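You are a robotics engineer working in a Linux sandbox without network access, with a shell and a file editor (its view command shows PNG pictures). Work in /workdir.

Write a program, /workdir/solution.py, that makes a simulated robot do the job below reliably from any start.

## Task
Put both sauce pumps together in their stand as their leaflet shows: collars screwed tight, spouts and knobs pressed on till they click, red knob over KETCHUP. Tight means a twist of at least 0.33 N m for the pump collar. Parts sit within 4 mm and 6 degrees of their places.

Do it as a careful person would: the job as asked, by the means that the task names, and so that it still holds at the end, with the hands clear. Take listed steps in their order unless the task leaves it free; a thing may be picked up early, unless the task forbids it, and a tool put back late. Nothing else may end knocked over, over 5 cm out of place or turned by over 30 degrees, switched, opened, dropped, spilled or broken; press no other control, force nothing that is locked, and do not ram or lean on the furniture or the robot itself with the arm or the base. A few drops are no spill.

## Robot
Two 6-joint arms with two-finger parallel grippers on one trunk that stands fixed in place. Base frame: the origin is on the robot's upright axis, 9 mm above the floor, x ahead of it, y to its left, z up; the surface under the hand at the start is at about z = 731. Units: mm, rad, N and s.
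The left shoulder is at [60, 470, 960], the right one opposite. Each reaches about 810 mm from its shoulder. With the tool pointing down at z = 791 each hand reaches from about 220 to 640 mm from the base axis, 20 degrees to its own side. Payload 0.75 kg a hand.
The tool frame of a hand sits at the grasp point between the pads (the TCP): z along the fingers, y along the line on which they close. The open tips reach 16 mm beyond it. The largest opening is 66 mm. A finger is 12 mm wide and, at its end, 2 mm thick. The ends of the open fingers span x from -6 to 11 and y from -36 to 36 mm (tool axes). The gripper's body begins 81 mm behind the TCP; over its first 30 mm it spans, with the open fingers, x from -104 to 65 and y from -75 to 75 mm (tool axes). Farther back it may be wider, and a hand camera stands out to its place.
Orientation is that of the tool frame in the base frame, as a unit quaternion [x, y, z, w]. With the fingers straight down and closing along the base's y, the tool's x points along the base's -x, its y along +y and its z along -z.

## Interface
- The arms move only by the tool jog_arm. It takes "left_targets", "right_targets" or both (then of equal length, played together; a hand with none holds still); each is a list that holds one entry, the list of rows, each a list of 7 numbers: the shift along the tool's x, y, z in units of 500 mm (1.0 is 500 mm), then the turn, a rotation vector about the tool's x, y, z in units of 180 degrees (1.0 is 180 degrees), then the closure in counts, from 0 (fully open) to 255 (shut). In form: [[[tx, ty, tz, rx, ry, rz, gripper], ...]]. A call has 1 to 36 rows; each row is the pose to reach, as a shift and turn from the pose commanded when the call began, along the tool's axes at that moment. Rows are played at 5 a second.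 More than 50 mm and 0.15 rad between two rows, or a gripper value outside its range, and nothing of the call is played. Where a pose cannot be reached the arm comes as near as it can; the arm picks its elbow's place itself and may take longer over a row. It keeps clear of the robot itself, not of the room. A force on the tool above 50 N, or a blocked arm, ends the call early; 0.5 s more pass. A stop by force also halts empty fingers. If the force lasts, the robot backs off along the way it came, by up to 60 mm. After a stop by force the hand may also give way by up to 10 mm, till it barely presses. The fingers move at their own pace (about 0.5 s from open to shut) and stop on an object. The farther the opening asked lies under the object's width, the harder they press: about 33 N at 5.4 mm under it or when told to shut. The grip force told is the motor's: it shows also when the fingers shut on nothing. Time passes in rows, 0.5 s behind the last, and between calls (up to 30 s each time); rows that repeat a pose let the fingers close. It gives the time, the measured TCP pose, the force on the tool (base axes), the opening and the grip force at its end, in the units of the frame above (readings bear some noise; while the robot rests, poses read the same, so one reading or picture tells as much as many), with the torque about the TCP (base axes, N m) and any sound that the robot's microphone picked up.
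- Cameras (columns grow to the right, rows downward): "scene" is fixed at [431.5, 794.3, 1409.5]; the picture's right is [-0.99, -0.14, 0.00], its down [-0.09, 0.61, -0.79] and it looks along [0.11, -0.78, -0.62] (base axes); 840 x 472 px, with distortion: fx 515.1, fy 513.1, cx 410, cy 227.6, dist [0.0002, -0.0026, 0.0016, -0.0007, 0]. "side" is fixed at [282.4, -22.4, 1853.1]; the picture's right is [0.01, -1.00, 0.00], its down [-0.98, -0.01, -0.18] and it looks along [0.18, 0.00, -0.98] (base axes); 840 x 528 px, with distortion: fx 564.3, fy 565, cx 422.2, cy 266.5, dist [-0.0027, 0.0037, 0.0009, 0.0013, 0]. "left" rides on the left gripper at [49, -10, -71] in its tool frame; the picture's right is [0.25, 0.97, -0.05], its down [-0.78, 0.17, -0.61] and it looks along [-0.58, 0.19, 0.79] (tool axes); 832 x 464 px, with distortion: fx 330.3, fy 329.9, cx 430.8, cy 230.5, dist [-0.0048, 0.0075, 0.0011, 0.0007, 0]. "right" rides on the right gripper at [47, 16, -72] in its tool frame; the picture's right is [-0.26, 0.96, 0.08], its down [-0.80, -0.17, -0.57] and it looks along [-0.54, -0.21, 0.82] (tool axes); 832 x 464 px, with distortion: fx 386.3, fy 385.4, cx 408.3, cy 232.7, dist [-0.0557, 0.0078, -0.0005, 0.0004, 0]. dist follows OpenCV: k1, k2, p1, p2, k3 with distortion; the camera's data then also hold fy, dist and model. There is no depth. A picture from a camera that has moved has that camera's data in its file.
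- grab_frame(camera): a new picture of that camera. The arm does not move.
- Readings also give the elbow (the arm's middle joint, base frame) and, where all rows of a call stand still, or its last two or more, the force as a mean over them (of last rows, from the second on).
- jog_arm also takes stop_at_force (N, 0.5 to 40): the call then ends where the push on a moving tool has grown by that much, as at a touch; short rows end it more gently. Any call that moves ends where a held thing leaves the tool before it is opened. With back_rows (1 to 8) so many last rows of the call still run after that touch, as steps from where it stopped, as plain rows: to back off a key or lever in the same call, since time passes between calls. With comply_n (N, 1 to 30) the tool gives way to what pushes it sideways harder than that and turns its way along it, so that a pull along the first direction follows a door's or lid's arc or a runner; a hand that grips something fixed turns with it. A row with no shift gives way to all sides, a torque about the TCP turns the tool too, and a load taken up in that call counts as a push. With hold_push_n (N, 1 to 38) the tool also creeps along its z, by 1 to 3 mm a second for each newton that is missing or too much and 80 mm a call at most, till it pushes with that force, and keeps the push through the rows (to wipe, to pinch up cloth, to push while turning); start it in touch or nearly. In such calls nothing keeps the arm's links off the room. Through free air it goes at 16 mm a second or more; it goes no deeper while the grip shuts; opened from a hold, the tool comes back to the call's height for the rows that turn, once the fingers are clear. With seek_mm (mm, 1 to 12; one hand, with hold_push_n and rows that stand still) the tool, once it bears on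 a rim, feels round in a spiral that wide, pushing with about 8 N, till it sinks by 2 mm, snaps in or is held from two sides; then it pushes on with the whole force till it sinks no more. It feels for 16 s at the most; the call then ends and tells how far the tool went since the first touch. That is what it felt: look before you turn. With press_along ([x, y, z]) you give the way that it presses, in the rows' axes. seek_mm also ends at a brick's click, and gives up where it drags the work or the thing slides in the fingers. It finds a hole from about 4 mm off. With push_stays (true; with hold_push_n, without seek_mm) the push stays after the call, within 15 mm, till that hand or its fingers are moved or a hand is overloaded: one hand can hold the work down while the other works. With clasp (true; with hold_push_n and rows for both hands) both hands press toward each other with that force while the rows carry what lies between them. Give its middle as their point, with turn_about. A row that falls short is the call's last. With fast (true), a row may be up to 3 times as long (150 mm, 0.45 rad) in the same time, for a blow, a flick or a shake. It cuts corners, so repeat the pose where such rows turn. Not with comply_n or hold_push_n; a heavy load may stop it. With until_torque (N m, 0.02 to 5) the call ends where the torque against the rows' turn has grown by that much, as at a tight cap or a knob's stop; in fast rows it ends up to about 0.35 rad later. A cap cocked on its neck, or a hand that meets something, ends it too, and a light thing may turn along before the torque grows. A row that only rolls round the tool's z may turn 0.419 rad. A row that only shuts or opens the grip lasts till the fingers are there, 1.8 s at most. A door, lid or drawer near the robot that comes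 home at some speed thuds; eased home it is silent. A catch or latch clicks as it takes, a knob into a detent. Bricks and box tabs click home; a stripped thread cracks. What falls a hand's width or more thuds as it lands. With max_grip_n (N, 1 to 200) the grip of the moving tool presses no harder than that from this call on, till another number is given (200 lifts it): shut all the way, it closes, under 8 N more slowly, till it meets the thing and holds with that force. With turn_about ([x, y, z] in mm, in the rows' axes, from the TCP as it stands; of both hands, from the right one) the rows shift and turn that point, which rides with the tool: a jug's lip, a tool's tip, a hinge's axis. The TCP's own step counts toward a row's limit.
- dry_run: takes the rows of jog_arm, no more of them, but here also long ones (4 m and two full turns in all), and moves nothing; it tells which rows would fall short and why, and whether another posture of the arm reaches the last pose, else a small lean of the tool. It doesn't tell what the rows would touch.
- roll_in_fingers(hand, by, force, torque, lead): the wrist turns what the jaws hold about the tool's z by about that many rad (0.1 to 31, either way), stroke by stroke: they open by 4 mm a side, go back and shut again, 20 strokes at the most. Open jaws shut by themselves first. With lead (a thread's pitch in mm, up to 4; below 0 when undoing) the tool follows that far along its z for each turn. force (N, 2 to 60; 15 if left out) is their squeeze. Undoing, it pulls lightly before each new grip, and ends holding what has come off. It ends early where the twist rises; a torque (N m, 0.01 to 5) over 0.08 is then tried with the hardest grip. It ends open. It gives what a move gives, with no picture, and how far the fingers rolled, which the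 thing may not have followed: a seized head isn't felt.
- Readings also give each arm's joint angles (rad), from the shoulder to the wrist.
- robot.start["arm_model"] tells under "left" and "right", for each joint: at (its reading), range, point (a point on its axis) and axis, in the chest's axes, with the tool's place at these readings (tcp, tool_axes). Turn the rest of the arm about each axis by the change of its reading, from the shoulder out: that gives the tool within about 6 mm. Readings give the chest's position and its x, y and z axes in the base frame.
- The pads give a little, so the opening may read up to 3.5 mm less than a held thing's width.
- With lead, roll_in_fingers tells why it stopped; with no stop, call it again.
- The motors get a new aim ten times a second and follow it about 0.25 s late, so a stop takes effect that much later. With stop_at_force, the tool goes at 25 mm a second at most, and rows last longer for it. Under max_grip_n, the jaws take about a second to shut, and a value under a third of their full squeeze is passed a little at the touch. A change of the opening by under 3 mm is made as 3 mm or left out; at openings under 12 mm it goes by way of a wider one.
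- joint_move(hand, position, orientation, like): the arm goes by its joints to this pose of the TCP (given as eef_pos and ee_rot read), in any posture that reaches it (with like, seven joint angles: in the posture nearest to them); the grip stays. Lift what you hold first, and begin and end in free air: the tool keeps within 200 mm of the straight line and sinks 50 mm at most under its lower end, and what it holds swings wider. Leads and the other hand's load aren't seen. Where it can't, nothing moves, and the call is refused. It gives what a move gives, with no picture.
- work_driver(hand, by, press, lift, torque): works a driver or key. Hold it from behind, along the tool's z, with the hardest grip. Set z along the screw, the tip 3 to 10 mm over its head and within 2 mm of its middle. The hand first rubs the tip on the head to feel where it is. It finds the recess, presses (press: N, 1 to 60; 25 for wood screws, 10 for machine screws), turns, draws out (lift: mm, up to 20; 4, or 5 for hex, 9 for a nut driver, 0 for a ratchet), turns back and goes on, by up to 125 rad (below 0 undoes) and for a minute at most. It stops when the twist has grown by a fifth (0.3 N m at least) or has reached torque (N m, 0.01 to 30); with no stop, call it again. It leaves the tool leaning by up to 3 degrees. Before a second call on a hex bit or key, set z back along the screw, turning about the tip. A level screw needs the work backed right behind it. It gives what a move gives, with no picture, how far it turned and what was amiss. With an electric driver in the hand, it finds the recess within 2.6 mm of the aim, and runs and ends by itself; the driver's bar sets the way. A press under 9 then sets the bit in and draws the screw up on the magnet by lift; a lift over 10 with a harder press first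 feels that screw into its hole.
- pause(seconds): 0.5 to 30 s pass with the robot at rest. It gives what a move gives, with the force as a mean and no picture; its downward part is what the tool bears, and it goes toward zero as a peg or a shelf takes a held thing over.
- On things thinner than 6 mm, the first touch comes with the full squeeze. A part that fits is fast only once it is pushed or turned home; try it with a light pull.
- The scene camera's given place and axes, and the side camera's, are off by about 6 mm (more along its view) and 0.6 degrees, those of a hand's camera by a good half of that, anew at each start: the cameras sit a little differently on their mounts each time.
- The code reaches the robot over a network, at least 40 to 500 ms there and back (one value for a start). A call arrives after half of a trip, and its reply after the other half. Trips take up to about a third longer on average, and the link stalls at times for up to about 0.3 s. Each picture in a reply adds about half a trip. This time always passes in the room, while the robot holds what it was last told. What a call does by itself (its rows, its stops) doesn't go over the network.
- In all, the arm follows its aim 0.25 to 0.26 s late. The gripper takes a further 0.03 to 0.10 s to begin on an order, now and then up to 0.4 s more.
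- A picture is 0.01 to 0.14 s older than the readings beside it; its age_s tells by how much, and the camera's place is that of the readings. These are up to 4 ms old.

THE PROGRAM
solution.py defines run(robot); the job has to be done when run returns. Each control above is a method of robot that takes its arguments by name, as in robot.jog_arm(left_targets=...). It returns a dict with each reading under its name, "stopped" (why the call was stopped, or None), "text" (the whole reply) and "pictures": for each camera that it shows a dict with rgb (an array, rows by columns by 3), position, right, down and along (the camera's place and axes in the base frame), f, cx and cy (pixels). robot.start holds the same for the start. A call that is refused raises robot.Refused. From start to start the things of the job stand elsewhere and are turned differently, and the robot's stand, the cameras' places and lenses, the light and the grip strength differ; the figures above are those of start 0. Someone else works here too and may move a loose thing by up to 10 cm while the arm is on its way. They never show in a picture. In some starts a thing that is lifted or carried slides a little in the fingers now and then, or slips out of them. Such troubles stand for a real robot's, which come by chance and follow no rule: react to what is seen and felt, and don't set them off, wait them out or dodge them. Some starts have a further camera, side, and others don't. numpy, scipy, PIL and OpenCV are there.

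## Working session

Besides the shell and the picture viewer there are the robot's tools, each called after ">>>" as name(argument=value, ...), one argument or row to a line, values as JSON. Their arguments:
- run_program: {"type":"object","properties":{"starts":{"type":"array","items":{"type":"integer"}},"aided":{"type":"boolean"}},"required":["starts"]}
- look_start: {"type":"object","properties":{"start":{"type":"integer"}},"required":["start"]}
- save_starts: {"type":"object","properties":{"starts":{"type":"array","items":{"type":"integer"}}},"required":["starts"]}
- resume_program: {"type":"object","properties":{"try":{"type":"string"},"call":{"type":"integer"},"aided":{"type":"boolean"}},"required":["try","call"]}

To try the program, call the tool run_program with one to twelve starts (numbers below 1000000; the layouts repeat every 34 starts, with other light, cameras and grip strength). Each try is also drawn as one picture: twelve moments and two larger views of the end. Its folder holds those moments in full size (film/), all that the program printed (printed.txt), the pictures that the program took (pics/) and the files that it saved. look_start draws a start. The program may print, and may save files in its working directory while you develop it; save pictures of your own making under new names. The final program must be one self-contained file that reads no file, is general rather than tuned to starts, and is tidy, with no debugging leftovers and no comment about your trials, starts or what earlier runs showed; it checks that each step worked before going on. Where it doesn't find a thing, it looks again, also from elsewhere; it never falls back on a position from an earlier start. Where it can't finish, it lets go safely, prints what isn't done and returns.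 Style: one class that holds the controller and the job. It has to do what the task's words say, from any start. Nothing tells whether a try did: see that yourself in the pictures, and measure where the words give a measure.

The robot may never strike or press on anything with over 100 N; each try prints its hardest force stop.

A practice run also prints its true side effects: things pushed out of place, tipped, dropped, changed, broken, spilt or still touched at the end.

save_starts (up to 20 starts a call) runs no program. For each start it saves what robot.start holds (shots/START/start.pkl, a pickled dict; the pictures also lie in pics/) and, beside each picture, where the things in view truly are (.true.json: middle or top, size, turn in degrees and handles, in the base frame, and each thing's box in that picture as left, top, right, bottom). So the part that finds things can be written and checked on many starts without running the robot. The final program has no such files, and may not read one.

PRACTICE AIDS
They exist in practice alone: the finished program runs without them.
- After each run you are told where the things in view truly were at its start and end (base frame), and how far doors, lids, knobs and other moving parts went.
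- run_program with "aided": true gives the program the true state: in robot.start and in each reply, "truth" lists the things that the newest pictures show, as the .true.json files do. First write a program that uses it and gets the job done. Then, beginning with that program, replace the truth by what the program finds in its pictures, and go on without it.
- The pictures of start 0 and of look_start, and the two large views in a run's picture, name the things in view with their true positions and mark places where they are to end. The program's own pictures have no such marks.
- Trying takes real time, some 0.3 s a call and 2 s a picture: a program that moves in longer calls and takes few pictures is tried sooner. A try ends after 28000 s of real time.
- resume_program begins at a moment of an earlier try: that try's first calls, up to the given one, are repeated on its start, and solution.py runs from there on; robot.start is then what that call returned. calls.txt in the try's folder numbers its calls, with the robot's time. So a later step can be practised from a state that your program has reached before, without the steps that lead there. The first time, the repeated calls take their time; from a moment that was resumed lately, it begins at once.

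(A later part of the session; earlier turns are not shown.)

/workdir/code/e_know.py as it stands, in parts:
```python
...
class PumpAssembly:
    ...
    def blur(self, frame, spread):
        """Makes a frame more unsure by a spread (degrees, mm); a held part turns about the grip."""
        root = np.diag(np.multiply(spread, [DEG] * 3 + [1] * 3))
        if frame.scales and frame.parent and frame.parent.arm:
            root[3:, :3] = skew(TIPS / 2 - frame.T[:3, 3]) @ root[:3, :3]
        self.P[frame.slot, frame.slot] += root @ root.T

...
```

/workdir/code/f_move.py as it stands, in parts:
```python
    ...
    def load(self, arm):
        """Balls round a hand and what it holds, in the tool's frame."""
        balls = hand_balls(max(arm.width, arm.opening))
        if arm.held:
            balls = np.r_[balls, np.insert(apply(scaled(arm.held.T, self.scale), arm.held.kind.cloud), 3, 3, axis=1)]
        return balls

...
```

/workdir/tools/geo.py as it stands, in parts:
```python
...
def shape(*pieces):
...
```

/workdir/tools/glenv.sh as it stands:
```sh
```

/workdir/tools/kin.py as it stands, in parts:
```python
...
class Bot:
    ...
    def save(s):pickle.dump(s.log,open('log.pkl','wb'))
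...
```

```bash
cd /workdir && . tools/env.sh && tail -22 tools/synth.py; grep -n "data/" tools/render.py | cut -c1-220; python - <<'E'
import glob,pickle,os,numpy as np
bad=0
for f in glob.glob('/workdir/data/real/*.idx'):
    I=pickle.load(open(f,'rb'));J=[]
    for i in I:
        try:np.load(i[0],mmap_mode='r');J.append(i)
        except Exception:bad+=1
    if len(J)!=len(I):print(f,len(I),len(J));pickle.dump(J,open(f,'wb'))
E
du -sh runs shots boot data v pics; ls runs/022_start*/ | head -80
```

```text
        for j,(kind,C,f) in enumerate(group):
            c=apply(inverse(C),np.r_[[focus,T[:3,3]],mid]);u=c[:,:2]/c[:,2:]*f;ok=np.flatnonzero((c[:,2]>20)&(np.abs(u)<[430,250]).all(1))
            if kind!='far' and j in((0,1,3,4) if PLACE else (0,3)) and j//3 in ok:at=u[j//3]+G(0,35,2)
            elif len(ok) and P(.78):w=1/c[ok,2];at=u[rng.choice(ok,p=w/w.sum())]+G(0,55,2)
            else:at=Un(-1,1,2)*[400,220]
            at=np.clip(at,[-416+size/2-20,-232+size/2-30],[416-size/2+20,232-size/2+30]);cx,cy=size/2-at;lab=labels(items,C,f,cx,cy)
            top=np.bincount(lab.ravel()).max()/lab.size
            if top>.97 or top>.8 and P(.7) or (lab==L.robot).mean()>Un(.5,.95):continue
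            lighting(look);k=upright(C,G(0,.12));out.append((np.rot90(tone(colour(items,look,C,f,cx,cy)),k),np.rot90(lab,k)))
    return out
if __name__=='__main__':
    setup(256,256)
    if len(sys.argv)<3:
        from sheet import sheet
        crops();t=time.time();o=[]
        while len(o)<90:o+=crops()
        print((time.time()-t)/len(o));sheet([a[...,::-1] for a,b in sorted(o,key=lambda x:-(x[1]==0).mean()*((x[1]>12).mean()>.03))[:12]],'v/a.png',6,.8)
    else:
        for b in range(int(sys.argv[2])):
            o=[]
            while len(o)<1000:o+=crops()
            np.save(f'/workdir/data/tmp{sys.argv[1]}.npy',np.array([np.dstack(x) for x in o[:1000]]));import os;os.rename(f'/workdir/data/tmp{sys.argv[1]}.npy',f'/workdir/data/syn_{sys.argv[1]}_{b}.npy')
130:lf=np.load('/workdir/data/leaf_raw.npy');at=np.zeros((1024,2048,3),'u1');lf[1][845:870,310:600]=lf[1][845:870,700:990];lf[0][825:870,620:820]=lf[0][835:845,590:600].mean((0,1))
135:pr=np.load('/workdir/data/pano_raw.npy');ENV=[]
140:image(10,np.load('/workdir/data/rooms.npy'))
/workdir/data/real/020_start86.idx 167 165
/workdir/data/real/020_start74.idx 354 340
/workdir/data/real/019_start7.idx 72 62
/workdir/data/real/019_start20.idx 130 128
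/workdir/data/real/020_start78.idx 201 182
/workdir/data/real/021_start75.idx 359 141
/workdir/data/real/021_start71.idx 339 337
/workdir/data/real/021_start86.idx 35 0
1.5G	runs
374M	shots
16M	boot
4.7G	data
15M	v
4.0K	pics
runs/022_start105/:
calls.pkl
calls.txt
code.py.txt
printed.txt
solution.py
trace.txt

runs/022_start46/:
calls.pkl
calls.txt
code.py.txt
film.png
printed.txt
solution.py
state_0055_pick.pkl
state_0055_put_in.pkl
state_0063_insert.pkl
state_0079_put_in.pkl
state_0079_seek.pkl
state_0094_recover.pkl
state_0094_seek.pkl
state_0098_recover.pkl
state_0098_seek.pkl
state_0102_recover.pkl
state_0102_seek.pkl
state_0106_recover.pkl
state_0106_seek.pkl
state_0110_recover.pkl
state_0110_seek.pkl
state_0114_recover.pkl
state_0114_seek.pkl
state_0117_recover.pkl
state_0117_seek.pkl
state_0121_recover.pkl
state_0121_seek.pkl
state_0125_recover.pkl
state_0125_seek.pkl
state_0129_recover.pkl
state_0129_seek.pkl
state_0133_recover.pkl
state_0133_seek.pkl
state_0136_recover.pkl
state_0136_seek.pkl
state_0140_recover.pkl
state_0140_seek.pkl
state_0143_recover.pkl
state_0143_seek.pkl
state_0147_recover.pkl
state_0147_seek.pkl
state_0150_recover.pkl
state_0150_seek.pkl
state_0153_recover.pkl
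state_0153_seek.pkl
state_0156_recover.pkl
state_0156_seek.pkl
state_0159_recover.pkl
state_0159_seek.pkl
state_0162_recover.pkl
state_0162_seek.pkl
state_0165_recover.pkl
state_0165_seek.pkl
state_0169_recover.pkl
state_0169_seek.pkl
state_0172_recover.pkl
state_0172_seek.pkl
state_0176_recover.pkl
state_0176_seek.pkl
state_0180_pick.pkl
state_0188_insert.pkl
state_0204_pick.pkl
state_0204_put_in.pkl
state_0212_insert.pkl
state_0243_put_in.pkl
state_0243_seek.pkl
state_0247_pick.pkl
state_0255_set_down.pkl
state_0261_pick.pkl
state_0269_insert.pkl
state_0286_pick.pkl
```

```bash
cd /workdir && sed -n 120,175p tools/render.py | cut -c1-330; grep -n "rooms\|T10\|binding=10\|flat" tools/render.py | cut -c1-300; ls /tmp/*.py 2>/dev/null; grep -l rooms /tmp/*.py tools/*.py /tmp/bash_jobs*/*/* 2>/dev/null | head
```

```text
    t=glGenTextures(1);glActiveTexture(GL_TEXTURE0+unit_);glBindTexture(target,t);glTexParameteri(target,GL_TEXTURE_MIN_FILTER,mip);glTexParameteri(target,GL_TEXTURE_MAG_FILTER,GL_LINEAR if mip!=GL_NEAREST else mip)
    for w in(GL_TEXTURE_WRAP_S,GL_TEXTURE_WRAP_T,GL_TEXTURE_WRAP_R):glTexParameteri(target,w,wrap)
    return t
def image(unit_,a):
    t=tex(unit_,GL_TEXTURE_2D,GL_LINEAR_MIPMAP_LINEAR,GL_REPEAT);glTexImage2D(GL_TEXTURE_2D,0,GL_RGBA8,a.shape[1],a.shape[0],0,GL_RGB,GL_UNSIGNED_BYTE,np.ascontiguousarray(a));glGenerateMipmap(GL_TEXTURE_2D);return t
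def fbo(units,w,h,fmt):
    f=glGenFramebuffers(1);glBindFramebuffer(GL_FRAMEBUFFER,f)
    for k,u in enumerate(units):t=tex(u,GL_TEXTURE_2D,GL_NEAREST,GL_REPEAT);glTexImage2D(GL_TEXTURE_2D,0,fmt,w,h,0,GL_RGBA,GL_FLOAT,None);glFramebufferTexture2D(GL_FRAMEBUFFER,GL_COLOR_ATTACHMENT0+k,GL_TEXTURE_2D,t,0)
    r=glGenRenderbuffers(1);glBindRenderbuffer(GL_RENDERBUFFER,r);glRenderbufferStorage(GL_RENDERBUFFER,GL_DEPTH_COMPONENT32F,w,h);glFramebufferRenderbuffer(GL_FRAMEBUFFER,GL_DEPTH_ATTACHMENT,GL_RENDERBUFFER,r)
    glDrawBuffers(len(units),[GL_COLOR_ATTACHMENT0+k for k in range(len(units))]);return f
lf=np.load('/workdir/data/leaf_raw.npy');at=np.zeros((1024,2048,3),'u1');lf[1][845:870,310:600]=lf[1][845:870,700:990];lf[0][825:870,620:820]=lf[0][835:845,590:600].mean((0,1))
at[:737,:1024]=cv2.resize(lf[0][195:868,180:1115],(1024,737));at[:737,1024:]=cv2.resize(lf[1][212:868,128:1056],(1024,737));at[737:760]=at[736];at[760:,:1024]=(185,35,30);at[760:,1024:]=(228,180,30)
cv2.putText(at,'KETCHUP',(125,960),0,5.6,(240,240,235),24,cv2.LINE_AA);cv2.putText(at,'MUSTARD',(1130,960),0,5.6,(45,35,20),24,cv2.LINE_AA);image(5,at)
tex(6,GL_TEXTURE_3D,GL_LINEAR,GL_REPEAT);glTexImage3D(GL_TEXTURE_3D,0,GL_RGBA8,32,32,32,0,GL_RGBA,GL_UNSIGNED_BYTE,_r.integers(0,256,(32,32,32,4),'u1'))
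tex(4,GL_TEXTURE_3D,GL_LINEAR_MIPMAP_NEAREST,GL_CLAMP_TO_EDGE);VD=(160,160,112)
pr=np.load('/workdir/data/pano_raw.npy');ENV=[]
for k in range(3):
    l,r=pr[2*k].astype('f'),pr[2*k+1].astype('f');l*=150/l[300:560,1250:1900].mean((0,1));r*=140/r[400:520,1000:1250].mean((0,1));p=np.concatenate([r[:,:1100],l[:,1100:]],1)
    p[545:,820:1320]=p[545:,1320:1820][:,::-1];p[780:]=p[780:536:-1];p=p.clip(0,255).astype('u1');m=cv2.dilate((p.max(2)<3).astype('u1'),np.ones((5,5)));p=np.where(m[...,None],np.roll(p,600,1),p)
    ENV.append(image(3,(p*[1,.985,.94]).astype('u1')))
image(10,np.load('/workdir/data/rooms.npy'))
FB={}
def voxels(items,mats,centre,cell):
    v0=np.r_[centre[:2]-80*cell,-4*cell];v=np.zeros(VD[::-1],'u4');pack=lambda c:(np.clip(c,0,1)*255).astype('u4')@np.array([1,256,65536],'u4')+np.uint32(255<<24)
    col=mats[:,:3].astype('f').copy();col[[STEEL,CHROME]]*=.75;col[LABK]*=(1,.1,.08);col[LABM]*=(1.2,.8,.05);ix=lambda x,a:int(np.clip((x-v0[a])/cell,0,160))
    v[:max(1,4-int(8/cell+.5))]=pack(col[TABLE]);v[:4,ix(-410,1):ix(410,1),ix(-180,0):ix(140,0)]=pack(col[MAT]+.02);f=v.ravel()
    for k,T,y in items:
        if k not in PTS or np.abs(apply(T,LAB[k].middle)-centre)[:2].max()>80*cell+LAB[k].radius:continue
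        p,m,sh=(a[::1 if cell<4 else 4] for a in PTS[k]);i=((p@T[:3,:3].T.astype('f')+(T[:3,3]-v0).astype('f'))/np.float32(cell)).astype('i');ok=(i[:,0]>0)&(i[:,0]<159)&(i[:,1]>0)&(i[:,1]<159)&(i[:,2]>0)&(i[:,2]<104)
        f[((i[:,2]*160+i[:,1])*160+i[:,0])[ok]]=pack(col[YELLOW if y else m[ok]]*sh[ok,None])
    glActiveTexture(GL_TEXTURE4);a=v.view('u1').reshape(*VD[::-1],4)
    for l in range(5):
        D,H,W=a.shape[:3];glTexImage3D(GL_TEXTURE_3D,l,GL_RGBA8,W,H,D,0,GL_RGBA,GL_UNSIGNED_BYTE,a)
        if l<4:b=cv2.resize(a.reshape(D*H,W,4),None,fx=.5,fy=.5,interpolation=cv2.INTER_AREA).reshape(D//2,2,-1);a=cv2.addWeighted(b[:,0],.5,b[:,1],.5,0).reshape(D//2,H//2,W//2,4)
    glTexParameteri(GL_TEXTURE_3D,GL_TEXTURE_MAX_LEVEL,4);glUseProgram(PS);glUniform3f(U(PS,'v0'),*v0);glUniform3f(U(PS,'vs'),*(1/(np.array(VD)*cell)));glUniform1f(U(PS,'cell'),cell)
def draw(p,G,items,C,f,cx,cy,w,h):
    Pm=np.array([[2*f/w,0,2*(cx+.5)/w-1,0],[0,2*f/h,2*(cy+.5)/h-1,0],[0,0,1.002,-10],[0,0,1,0]]);I=inverse(C);glUseProgram(p);glUniformMatrix4fv(U(p,'VP'),1,True,(Pm@I).astype('f'))
    glEnable(GL_DEPTH_TEST);glClear(GL_COLOR_BUFFER_BIT|GL_DEPTH_BUFFER_BIT);pl=unit(np.array([Pm[3]+Pm[0],Pm[3]-Pm[0],Pm[3]+Pm[1],Pm[3]-Pm[1]])[:,:3])
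    for k,T,y in items:
        if (pl@apply(I@T,LAB[k].middle)).min()<-LAB[k].radius*1.1:continue
        glUniformMatrix4fv(U(p,'M'),1,True,T.astype('f'))
        if k=='knob' and p==PG:glUniform1i(U(p,'yellow'),y)
        glBindVertexArray(G[k][0]);glDrawArrays(GL_TRIANGLES,0,G[k][1])
def setup(w,h,ss=1.5):
    W,H=int(w*ss),int(h*ss);FB.update(g=fbo((0,1,2),W,H,GL_RGBA32F),s=fbo((7,),W,H,GL_RGBA32F),l=fbo((8,),w,h,GL_RGBA8),w=w,h=h,ss=ss)
def labels(items,C,f,cx,cy):
    w,h=FB['w'],FB['h'];glBindFramebuffer(GL_FRAMEBUFFER,FB['l']);glViewport(0,0,w,h);draw(PL,GL_,items,C,f,cx,cy,w,h)
    return np.frombuffer(glReadPixels(0,0,w,h,GL_RGBA,GL_UNSIGNED_BYTE),'u1').reshape(h,w,4)[...,0].copy()
def colour(items,look,C,f,cx,cy):
    w,h,ss=FB['w'],FB['h'],FB['ss'];W,H=int(w*ss),int(h*ss);glBindFramebuffer(GL_FRAMEBUFFER,FB['g']);glViewport(0,0,W,H);glUseProgram(PG)
    glUniform4fv(U(PG,'mats'),16,look.mats.astype('f'));glUniform3f(U(PG,'seed'),*look.seed);glUniform1f(U(PG,'cloud'),look.cloud);glUniform1i(U(PG,'atlas'),5);glUniform1i(U(PG,'noise'),6);draw(PG,GV,items,C,f,cx,cy,w,h)
    glBindFramebuffer(GL_FRAMEBUFFER,FB['s']);glDisable(GL_DEPTH_TEST);glUseProgram(PS);glActiveTexture(GL_TEXTURE3);glBindTexture(GL_TEXTURE_2D,ENV[look.env])
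    for k,n in enumerate(('ga','gb','gc','env','vox')):glUniform1i(U(PS,n),k)
    for n,v in(('eye',C[:3,3]),('amb',look.amb),('gnd',look.mats[TABLE,:3]*.45+look.mats[MAT,:3]*.3),('matc',look.mats[MAT,:3]+.02)):glUniform3f(U(PS,n),*v)
    glUniform1i(U(PS,'rooms'),10);glUniform3f(U(PS,'flat_'),*getattr(look,'flat',(0,0,0)))
    for n in('gloss','envk','envrot','bgk'):glUniform1f(U(PS,n),getattr(look,n))
65:        for g in np.split(o,np.flatnonzero(np.diff(f[o]))+1):n2[g]=unit(((n[g]@n[g].T>smooth)*w[g])@n[g])
81:layout(location=0) in vec3 p;layout(location=1) in vec3 n;layout(location=2) in float m;uniform mat4 M,VP;out vec3 P,Nn,Q;flat out int mt;
84:in vec3 P,Nn,Q;flat in int mt;uniform vec4 mats[16];uniform int yellow;uniform vec3 seed;uniform float cloud;uniform sampler2D atlas;uniform sampler3D noise;
94:in vec3 P,Nn,Q;flat in int mt;out vec4 o;void main(){o=vec4(float(mt)/255.);}'''
98:uniform sampler2D ga,gb,gc,env,rooms;uniform vec3 flat_;uniform sampler3D vox;uniform vec3 eye,v0,vs,amb,gnd,matc;uniform float gloss,cell,envk,envrot,bgk;uniform mat3 ray;uniform vec4 ld[5];uniform vec3 lc[5];out vec4 o;
102:void main(){ivec2 u=ivec2(gl_FragCoord.xy);vec4 A=texelFetch(ga,u,0);vec3 c=E(normalize(ray*vec3(gl_FragCoord.xy,1)),0)*bgk;if(flat_.z>0)c=pow(textureLod(rooms,flat_.xy+gl_FragCoord.xy*flat_.z,0).rgb,vec3(2.2))*bgk;
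140:image(10,np.load('/workdir/data/rooms.npy'))
174:    glUniform1i(U(PS,'rooms'),10);glUniform3f(U(PS,'flat_'),*getattr(look,'flat',(0,0,0)))
/tmp/a.py
/tmp/a_head.py
/tmp/b.py
/tmp/e.py
/tmp/e1.py
/tmp/e2.py
/tmp/e3.py
/tmp/k.py
/tmp/l.py
/tmp/l2.py
/tmp/l3.py
/tmp/l4.py
/tmp/t.py
tools/render.py
/tmp/bash_jobs.1000/17669b226d4a/stdout
```

```bash
cd /workdir && . tools/env.sh && cat > tools/rooms.py <<'E'
import glob,numpy as np,cv2
r=np.random.default_rng(0);fs=r.permutation(glob.glob('/workdir/data/real/*.npy'));out=[]
for f in fs:
    a=np.load(f,mmap_mode='r');m=(a[::8,::8,3]==0).astype('f');s=cv2.blur(m,(32,16),anchor=(0,0),borderType=cv2.BORDER_CONSTANT);j=np.argwhere(s>.995)
    if not len(j):continue
    y,x=j[r.integers(len(j))]*8;c=np.array(a[y:y+128,x:x+256,:3])
    if c.shape[:2]==(128,256) and c.std()>r.uniform(10,40) and (f.endswith(('left.npy','right.npy')) or r.random()<.3):out.append(c)
    if len(out)==128:break
print(len(out));o=np.array(out).reshape(16,8,128,256,3).transpose(0,2,1,3,4).reshape(2048,2048,3);np.save('/workdir/data/rooms.npy',o)
E
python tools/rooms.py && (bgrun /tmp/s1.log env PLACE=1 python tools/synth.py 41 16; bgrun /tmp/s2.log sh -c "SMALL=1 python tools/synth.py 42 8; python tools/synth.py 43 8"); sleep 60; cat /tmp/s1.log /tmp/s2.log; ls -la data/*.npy
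```

```text
68
-rw-r--r-- 1 agent agent  6830336 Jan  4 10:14 data/leaf_raw.npy
-rw-r--r-- 1 agent agent  1774428 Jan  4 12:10 data/n1.npy
-rw-r--r-- 1 agent agent  1774428 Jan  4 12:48 data/n2.npy
-rw-r--r-- 1 agent agent  1774428 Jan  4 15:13 data/n3.npy
-rw-r--r-- 1 agent agent  1774428 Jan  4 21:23 data/n5.npy
-rw-r--r-- 1 agent agent 37748864 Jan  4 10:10 data/pano_raw.npyTraceback (most recent call last):
  File "/workdir/tools/rooms.py", line 9, in <module>
    print(len(out));o=np.array(out).reshape(16,8,128,256,3).transpose(0,2,1,3,4).reshape(2048,2048,3);np.save('/workdir/data/rooms.npy',o)
                      ~~~~~~~~~~~~~~~~~~~~~^^^^^^^^^^^^^^^^
ValueError: cannot reshape array of size 6684672 into shape (16,8,128,256,3)
cat: /tmp/s1.log: No such file or directory
cat: /tmp/s2.log: No such file or directory
```

```bash
cd /workdir && cat code/c_arms.py code/d_parts.py
```

```text
# ------------------------------------------------------------------------------------------------- the arms

HANDS = ("left", "right")
SIDE = {"left": 1, "right": -1}
UPPER_ARM, FOREARM, HAND = np.array([60., 0, 300]), 300, 199.7
WIDE_OPEN, FULL_SQUEEZE = 66, 200
JOINT_LOW, JOINT_HIGH = np.array([-3, -1.78, .07, -3, -1.8, -3]), np.array([3, 1.19, 3, 3, 2.15, 3])
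TIPS = np.array([3.2, 0, 16.7])
BENT = np.array([0, 0, 0, 0, 9, 0])
LEAST_MOVE = np.array([.035, .035, .05, .12, .08, .2]) * DEG
STIFFNESS = np.array([65, 240, 235, 58, 78, 30]) * 1000.
MIRROR = np.diag([1., -1, 1, 1])
DOWN = np.diag([-1., 1, -1])


def links(shoulder, q):
    """Poses of the upper arm, the forearm, the rolled forearm and the tool at joint angles q (..., 6)."""
    upper = pose(about(Z, q[..., 0]) @ about(Y, q[..., 1]), shoulder)
    fore = upper @ pose(about(Y, q[..., 2] - np.pi / 2), UPPER_ARM)
    rolled = fore @ pose(about(X, q[..., 3]), FOREARM * X)
    tool = rolled @ pose(about(Y, q[..., 4]) @ about(X, q[..., 5])) @ pose(about(Y, np.pi / 2), HAND * X)
    return upper, fore, rolled, tool


def joints(shoulder, T, near=np.zeros(6)):
    """Joint angles for tool poses, and the angle by which they keep off their limits (below 0: out of reach)."""
    wrist = T[..., :3, 3] - HAND * T[..., :3, 2] - shoulder
    upper, lean = norm(UPPER_ARM), np.arctan2(UPPER_ARM[0], UPPER_ARM[2])
    stretch = (norm(wrist) ** 2 - upper ** 2 - FOREARM ** 2) / (2 * upper * FOREARM)
    bend = np.arccos(np.clip(stretch, -1, .99))
    swing = np.arctan2(wrist[..., 1], wrist[..., 0])
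    pitch = (np.arctan2(norm(wrist[..., :2]), wrist[..., 2]) - lean
             - np.arctan2(FOREARM * np.sin(bend), upper + FOREARM * np.cos(bend)))
    M = about(Y, np.pi / 2 - pitch - bend - lean) @ about(Z, -swing) @ T[..., :3, :3] @ about(Y, -np.pi / 2)
    one, other = (np.stack([swing, pitch, bend + lean, np.arctan2(sign * M[..., 1, 0], -sign * M[..., 2, 0]),
                            sign * np.arccos(np.clip(M[..., 0, 0], -1, 1)),
                            np.arctan2(sign * M[..., 0, 1], sign * M[..., 0, 2])], -1) for sign in (1, -1))
    q = np.where((norm(one - near) < norm(other - near))[..., None], one, other)
    return q, np.minimum(np.minimum(q - JOINT_LOW, JOINT_HIGH - q).min(-1), 3 * (.975 - stretch))


def joint_twists(shoulder, q):
    """Each joint's axis and the speed that it gives to the point at the origin, as columns."""
    upper, fore, rolled, tool = links(shoulder, q)
    axes = np.array([Z, upper[:3, 1], upper[:3, 1], fore[:3, 0], rolled[:3, 1], tool[:3, 2]])
    return np.r_[axes.T, np.cross([shoulder, shoulder, fore[:3, 3]] + [rolled[:3, 3]] * 3, axes).T]


def sag_and_play(q):
    """How far the joints hang beyond their aim by their weight, and how far friction holds them back."""
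    upper, fore, rolled, tool = links(np.zeros(3), q)
    hand = .08 * tool[..., :3, 2]
    forearm = hand + .452 * fore[..., :3, 0]
    whole = forearm + .00261 * fore[..., :3, 3]
    load = np.stack([9.81 * (np.cross(Z, lever) * axis).sum(-1) for lever, axis in (
        (whole, Z), (whole, upper[..., :3, 1]), (forearm, upper[..., :3, 1]), (hand, fore[..., :3, 0]),
        (hand, rolled[..., :3, 1]), (hand, Z))], -1)
    return ((load * [0, .123, .11, 1.2, .5, 0] + [0, .1, 0, 0, 0, 0]) * DEG,
            (np.abs(load) * [0, .06, 0, 0, 0, 0] + [.24, .15, .37, .12, .1, .12]) * DEG)


def joint_line(stops, step=.025):
    """Joint angles every few steps on straight lines through some stops."""
    stops = np.array(stops)
    way = np.r_[0, np.cumsum(norm(np.diff(stops, axis=0) * [1, 1, .7, .35, .35, .25]) + 1e-9)]
    marks = np.linspace(0, way[-1], int(way[-1] / step) + 2)
    return np.transpose([np.interp(marks, way, angles) for angles in stops.T])


def eased(rows):
    """The shares of a way that a few more than so many rows cover, starting and ending slowly."""
    steps = np.arange(int(rows + 1.7)) + .5
    steps = np.minimum(steps, steps[::-1]).clip(None, 1.7)
    return np.cumsum(steps) / steps.sum()


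def tool_axes(azimuth, tilt, bank=0):
    """The tool leaning from straight down toward an azimuth, with the camera on its near side."""
    return about(Z, azimuth) @ about(X, bank) @ about(Y, -np.asarray(tilt, float)) @ DOWN


def balls_in(x0, x1, y0, y1, z0, z1, radius):
    """Balls (x, y, z, radius) that fill a box, with a little to spare."""
    rows = [np.linspace(a + radius, b - radius, max(round((b - a) / radius / 1.5), 1))
            for a, b in ((x0, x1), (y0, y1), (z0, z1))]
    return [(*centre, radius * 1.15 + 3) for centre in itertools.product(*rows)]


def finger_balls():
    found, levels = [], [-64, -50, -39.5, 16.7]
    for z in (16.7, 14, 11, 7.5, 3.5, -1, -6, -12, -19, -27, -36, -46, -56, -66):
        spare = max(10 - z, 0) / 25
        x0, x1 = np.interp(z, levels, [-24, -27, -21.9, -1.8]), np.interp(z, levels, [26, 28, 19, 8.3])
        faces = np.interp(z, levels, [8.9, 7, 5.65, .16]), np.interp(z, levels, [24.6, 24.6, 24.6, 1.15])
        found += [(x, y, z + .109 * y, spare) for x in np.linspace(x0, x1, 3) for y in faces[z > 12:]]
    return np.array(found)


FINGER_BALLS = finger_balls()
PALM_BALLS = np.array(balls_in(-27, 27, -75, 75, -108, -80, 14) + balls_in(-104, -24, -23, 23, -145, -100, 20)
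                      + balls_in(-30, 30, -32, 32, -230, -108, 27) + balls_in(27, 65, -24, 24, -111, -72, 10))


def hand_balls(opening):
    finger = FINGER_BALLS + [0, opening / 2, 0, 0]
    return np.r_[finger, finger @ MIRROR, PALM_BALLS]


# ------------------------------------------------------------------------------------------------ the parts

TABLE_Z, ROUND = -10, 24


def solid(z0, z1, outer=0, inner=-9999, at=(0, 0), half=(0, 0)):
    """What lies between two heights and between two distances from a rectangle."""
    return Record(at=np.array([*at, (z0 + z1) / 2], "f"), half=np.array([*half, (z1 - z0) / 2], "f"),
                  inner=inner, outer=outer)


def distance_to(body, points):
    def corner(a, b):
        return np.hypot(np.maximum(a, 0), np.maximum(b, 0)) + np.minimum(np.maximum(a, b), 0)

    x, y, z = (np.abs(points[..., k] - body.at[k]) - body.half[k] for k in range(3))
    radius = corner(x, y)
    return corner(np.maximum(radius - body.outer, body.inner - radius), z)


SOLIDS = {
    "stand": [solid(0, 84.2, half=(59.4, 111.8)), solid(0, 11.5, 0, -2.9, (TRAY_X, 0), (31.6, 107)),
              solid(0, 8.1, at=(-32.6, 0), half=(92, 111.8))],
    "mat": [solid(0, height, outer, at=(x, y)) for x, y, outer, _, height in HOLDERS],
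    "ground": [solid(-99, -1.5, at=(-19.9, 0), half=(159.9, 410.2)), solid(-999, TABLE_Z - 1.5, half=(999, 999))],
    "leaflets": [solid(0, 315, at=(95, 0), half=(105, 480))],
    "platform": [solid(0, 838, half=(205, 720))],
    "pan": [solid(0, 14, 5, 2.1, half=(21.5, 95)), solid(0, 3, 4, half=(21.5, 95))],
    "grate": [solid(0, 16, half=(21.5, 94.5))],
    "jar": [solid(0, 92, 7, 4.4, half=(43, 38)), solid(0, 3, 6, half=(43, 38))],
    "lid": [solid(0, 8.1, half=(52, 47)), solid(8, 24.6, 18.9, at=(NECK_X, 0)), solid(8, 22.5, 10.4, at=(SOCKET_X, 0))],
    "barrel": [solid(0, 85, 13.7), solid(85, 95, 17.5, 12)],
    "ball": [solid(0, 16, 7.5)],
    "spring": [solid(0, 50, 10)],
    "plunger": [solid(0, 13, 10.3), solid(13, 73, 5.9)],
    "collar": [solid(0, 26.5, 24.4)],
    "knob": [solid(0, 15, 13.9), solid(15, 30, 21)],
    "spout": [solid(14.3, 33, 8.5), solid(0, 52, 4.65), solid(47.6, 57, 4.65, at=(-30, 0), half=(26, 0)),
              solid(33.7, 50, 4.65, at=(-62, 0))],
}


def grips(point, width, azimuths=(0,), tilts=range(-170, 181, 10), banks=(0,), beyond=8, lowest=-99, cost=0, play=9):
    """Grips that pinch a part at a point, with the tips so far beyond it but not under a lowest height.

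    Each is (pose of the tips in the part, width, opening on the way there, cost); the angles are in degrees.
    """
    found = []
    for azimuth, tilt, bank in itertools.product(azimuths, tilts, banks):
        T = pose(tool_axes(azimuth * DEG, tilt * DEG, bank * DEG), point) @ pose(at=beyond * Z)
        rise = max(lowest - T[2, 3] + 5 * abs(T[2, 0]), 0)
        for extra, more in ((play, 0), (.6 * play, .8))[:1 + (play > 6)]:
            found.append((shifted(T, rise * Z), width, min(width + 2 * extra, WIDE_OPEN), cost + more))
    return found


def part_kind(name, host, seat, mouth, drop, turns, ups, holds, pushes=()):
    """What is known of a kind of part.

    It belongs at a seat in its host. On the way down it first meets the assembly at the height of its mouth
    above that seat, and it is let go at the height of its drop. It looks the same so many times in a turn about
    z, and it can rest with any of the ups pointing up. It is carried with one of the holds and put in with up to its
    force, after which it may stand proud by some mm; a push fit is then pressed home with one of the pushes.
    """
    shape, random = MESHES[name], np.random.default_rng(0)
    likes = pose(about(Z, np.arange(turns) * 2 * np.pi / turns))
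    flips = {"ball": np.arange(0, 71, 10), "spring": np.array([0, 180])}.get(name, np.zeros(1))
    likes = (likes[:, None] @ swung(np.eye(4), about(Y, -flips * DEG), shape.middle)).reshape(-1, 4, 4)
    rests = [pose(R, -(R @ shape.middle) * [1, 1, 0] - (shape.V @ R[2]).min() * Z)
             for R in (aligning(np.array(up, float), Z) for up in ups)]
    corners = shape.V[shape.F]
    area = norm(np.cross(corners[:, 1] - corners[:, 0], corners[:, 2] - corners[:, 0]))
    share = area / np.bincount(shape.labels, area)[shape.labels] ** .7
    face = np.searchsorted(np.cumsum(share), (np.arange(96) + .5) / 96 * share.sum())
    dots = (corners[face] * random.dirichlet([1, 1, 1], 96)[..., None]).sum(1)
    cloud = (corners[:, None] * random.dirichlet([.4] * 3, (len(corners), 24))[..., None]).sum(2).reshape(-1, 3)
    cloud = cloud[np.unique((cloud / (3 + shape.radius / 6)).round(), True, axis=0)[1]]
    worth = np.full(256, .3 if name == "stand" else -.15)
    worth[[L.room, L.mat]], worth[[L.robot, BEYOND]], worth[np.isin(ALIKE, ALIKE[shape.labels])] = -1, 0, .6
    holds, pushes = (Record(**dict(zip(("tips", "widths", "openings", "costs"), map(np.array, zip(*rows))))) if rows else None
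                     for rows in (holds, pushes))
    return Record(name=name, host=host, seat=np.array(seat, float), mouth=mouth, drop=drop, turns=turns, likes=likes,
                  proud={"plunger": 36, "collar": 15, "knob": 9, "spout": 10}.get(name, 2.6),
                  force={"plunger": 34, "knob": 10, "spout": 10}.get(name, 0),
                  bays=(0,) if name in ("pan", "grate") else (1, -1), rests=np.array(rests), shape=shape,
                  worth=worth, dots=dots, faces=face, cloud=cloud, holds=holds, pushes=pushes)


LEANS, AROUND = range(-70, 71, 5), range(0, 360, 15)
KINDS = {kind.name: kind for kind in (
    part_kind("pan", "stand", (TRAY_X, 0, 8.2), 3.3, 0, 2, [Z, -Z],
              sum((grips((-25.1, y, 10), 2.8, (90, 270), LEANS, lowest=5.5, cost=abs(y) / 15, play=5)
                   for y in (-40, -20, 0, 20, 40)), grips((0, 98.6, 10), 2.8, (0, 180), LEANS, lowest=5.5, cost=6, play=5))),
    part_kind("grate", "pan", (0, 0, 3.3), 10.7, 5, 2, [Z, -Z],
              sum((grips((0, y, 13), 43, (90, 270), LEANS, lowest=8, cost=abs(y) / 10, play=5) for y in (-40, -20, 0, 20, 40)), [])),
    part_kind("jar", "stand", (0, BAY_Y, 8.2), 76, 0, 2, [Z, X, Y],
              grips((48.8, 0, 87), 2.4, (90, 270), LEANS, lowest=80.5, play=6)
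              + grips((0, 43.8, 87), 2.4, (0, 180), LEANS, lowest=80.5, play=6)),
    part_kind("lid", "jar", (0, 0, 86.3), 6, 0, 1, [Z],
              grips((NECK_X, 0, 19), 37.4, AROUND, range(-40, 61, 10), beyond=7, lowest=10.5)),
    part_kind("barrel", "lid", (NECK_X, 0, -60.4), 85, 7, ROUND, [Z, (1, 0, .046), -Z],
              grips((0, 0, 90), 35, beyond=9, lowest=81)),
    part_kind("ball", "barrel", (0, 0, 6.7), 91, 91, ROUND, [Z],
              grips((0, 0, 8), 16, tilts=(0,), beyond=5.5)),
    part_kind("spring", "barrel", (0, 0, 8.3), 86.7, 60, ROUND, [Z, X],
              grips((0, 0, 41), 20, beyond=7.5)),
    part_kind("plunger", "barrel", (0, 0, 58.4), 36.6, 0, ROUND, [Z, (1, 0, -.075)],
              grips((0, 0, 58), 11.8, beyond=9) + grips((0, 0, 50), 11.8, beyond=5.5, cost=1),
              grips((0, 0, 63), 11.8, beyond=9)),
    part_kind("collar", "lid", (NECK_X, 0, 12.3), 59, 8, ROUND, [Z, X, -Z],
              grips((0, 0, 15), 48.6, beyond=8)),
    part_kind("knob", "plunger", (0, 0, 60), 13, 2, ROUND, [Z, X, -Z, (.9, 0, .43)],
              grips((0, 0, 21), 42, beyond=8),
              grips((3, 0, 0), 0, tilts=range(10, 61, 10), beyond=0, lowest=31, play=0)),
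    part_kind("spout", "lid", (SOCKET_X, 0, 8.2), 14.3, 2, 1, [(.08, 1, -.035), (.08, -1, -.035), Z],
              sum((grips((x, 0, 52.3), 9.3, banks=(90, -90), beyond=3.8, cost=5, play=7) for x in (-20, -40)),
                  grips((0, 0, 26), 17, AROUND, range(-90, 91, 10), beyond=6.5)),
              sum((grips((4, 0, 0), 9.3, (azimuth,), range(10, 81, 10), beyond=0, lowest=34.5, cost=abs(azimuth) / 3, play=6)
                   for azimuth in range(-20, 21, 5)), [])),
)}
HIDDEN = ("ball", "spring")
STAND = part_kind("stand", "mat", (0, 0, 0), 0, 0, 1, [Z], ())


def nearest_like(kind, W, like, scale=1):
    """Of the poses in which a part looks as at W, the one that is turned most like another."""
    if kind.name == "ball":
        return shifted(like, apply(W - like, kind.shape.middle * scale))
    poses = W @ stretched(kind.likes, scale)
    W = poses[(poses[:, :3, :3] * like[:3, :3]).sum((1, 2)).argmax()]
    return W @ pose(about(Z, heading(inverse(W) @ like))) if kind.turns == ROUND else W


def likeness(kind, poses, views):
    """How well the labels in some views agree with a part at each of some poses in the mat's frame."""
    total = 0
    for view in views:
        M = inverse(view.camera.T) @ poses
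        points = apply(M, kind.dots)
        found = labels_at(view, points[..., :2] / np.maximum(points[..., 2:], 1))
        front = inverse(M)[..., :3, 3] @ kind.shape.N[kind.faces].T > kind.shape.D[kind.faces]
        named = front & (found == kind.shape.labels[kind.faces])
        total = total + kind.worth[found].mean(-1) + .6 * named.sum(-1) / (front.sum(-1) + 1)
    return total


def backed(T, by):
    """A tool pose drawn back, half along the fingers and half upward."""
    return shifted(T, unit(Z - T[..., :3, 2]) * by)
```

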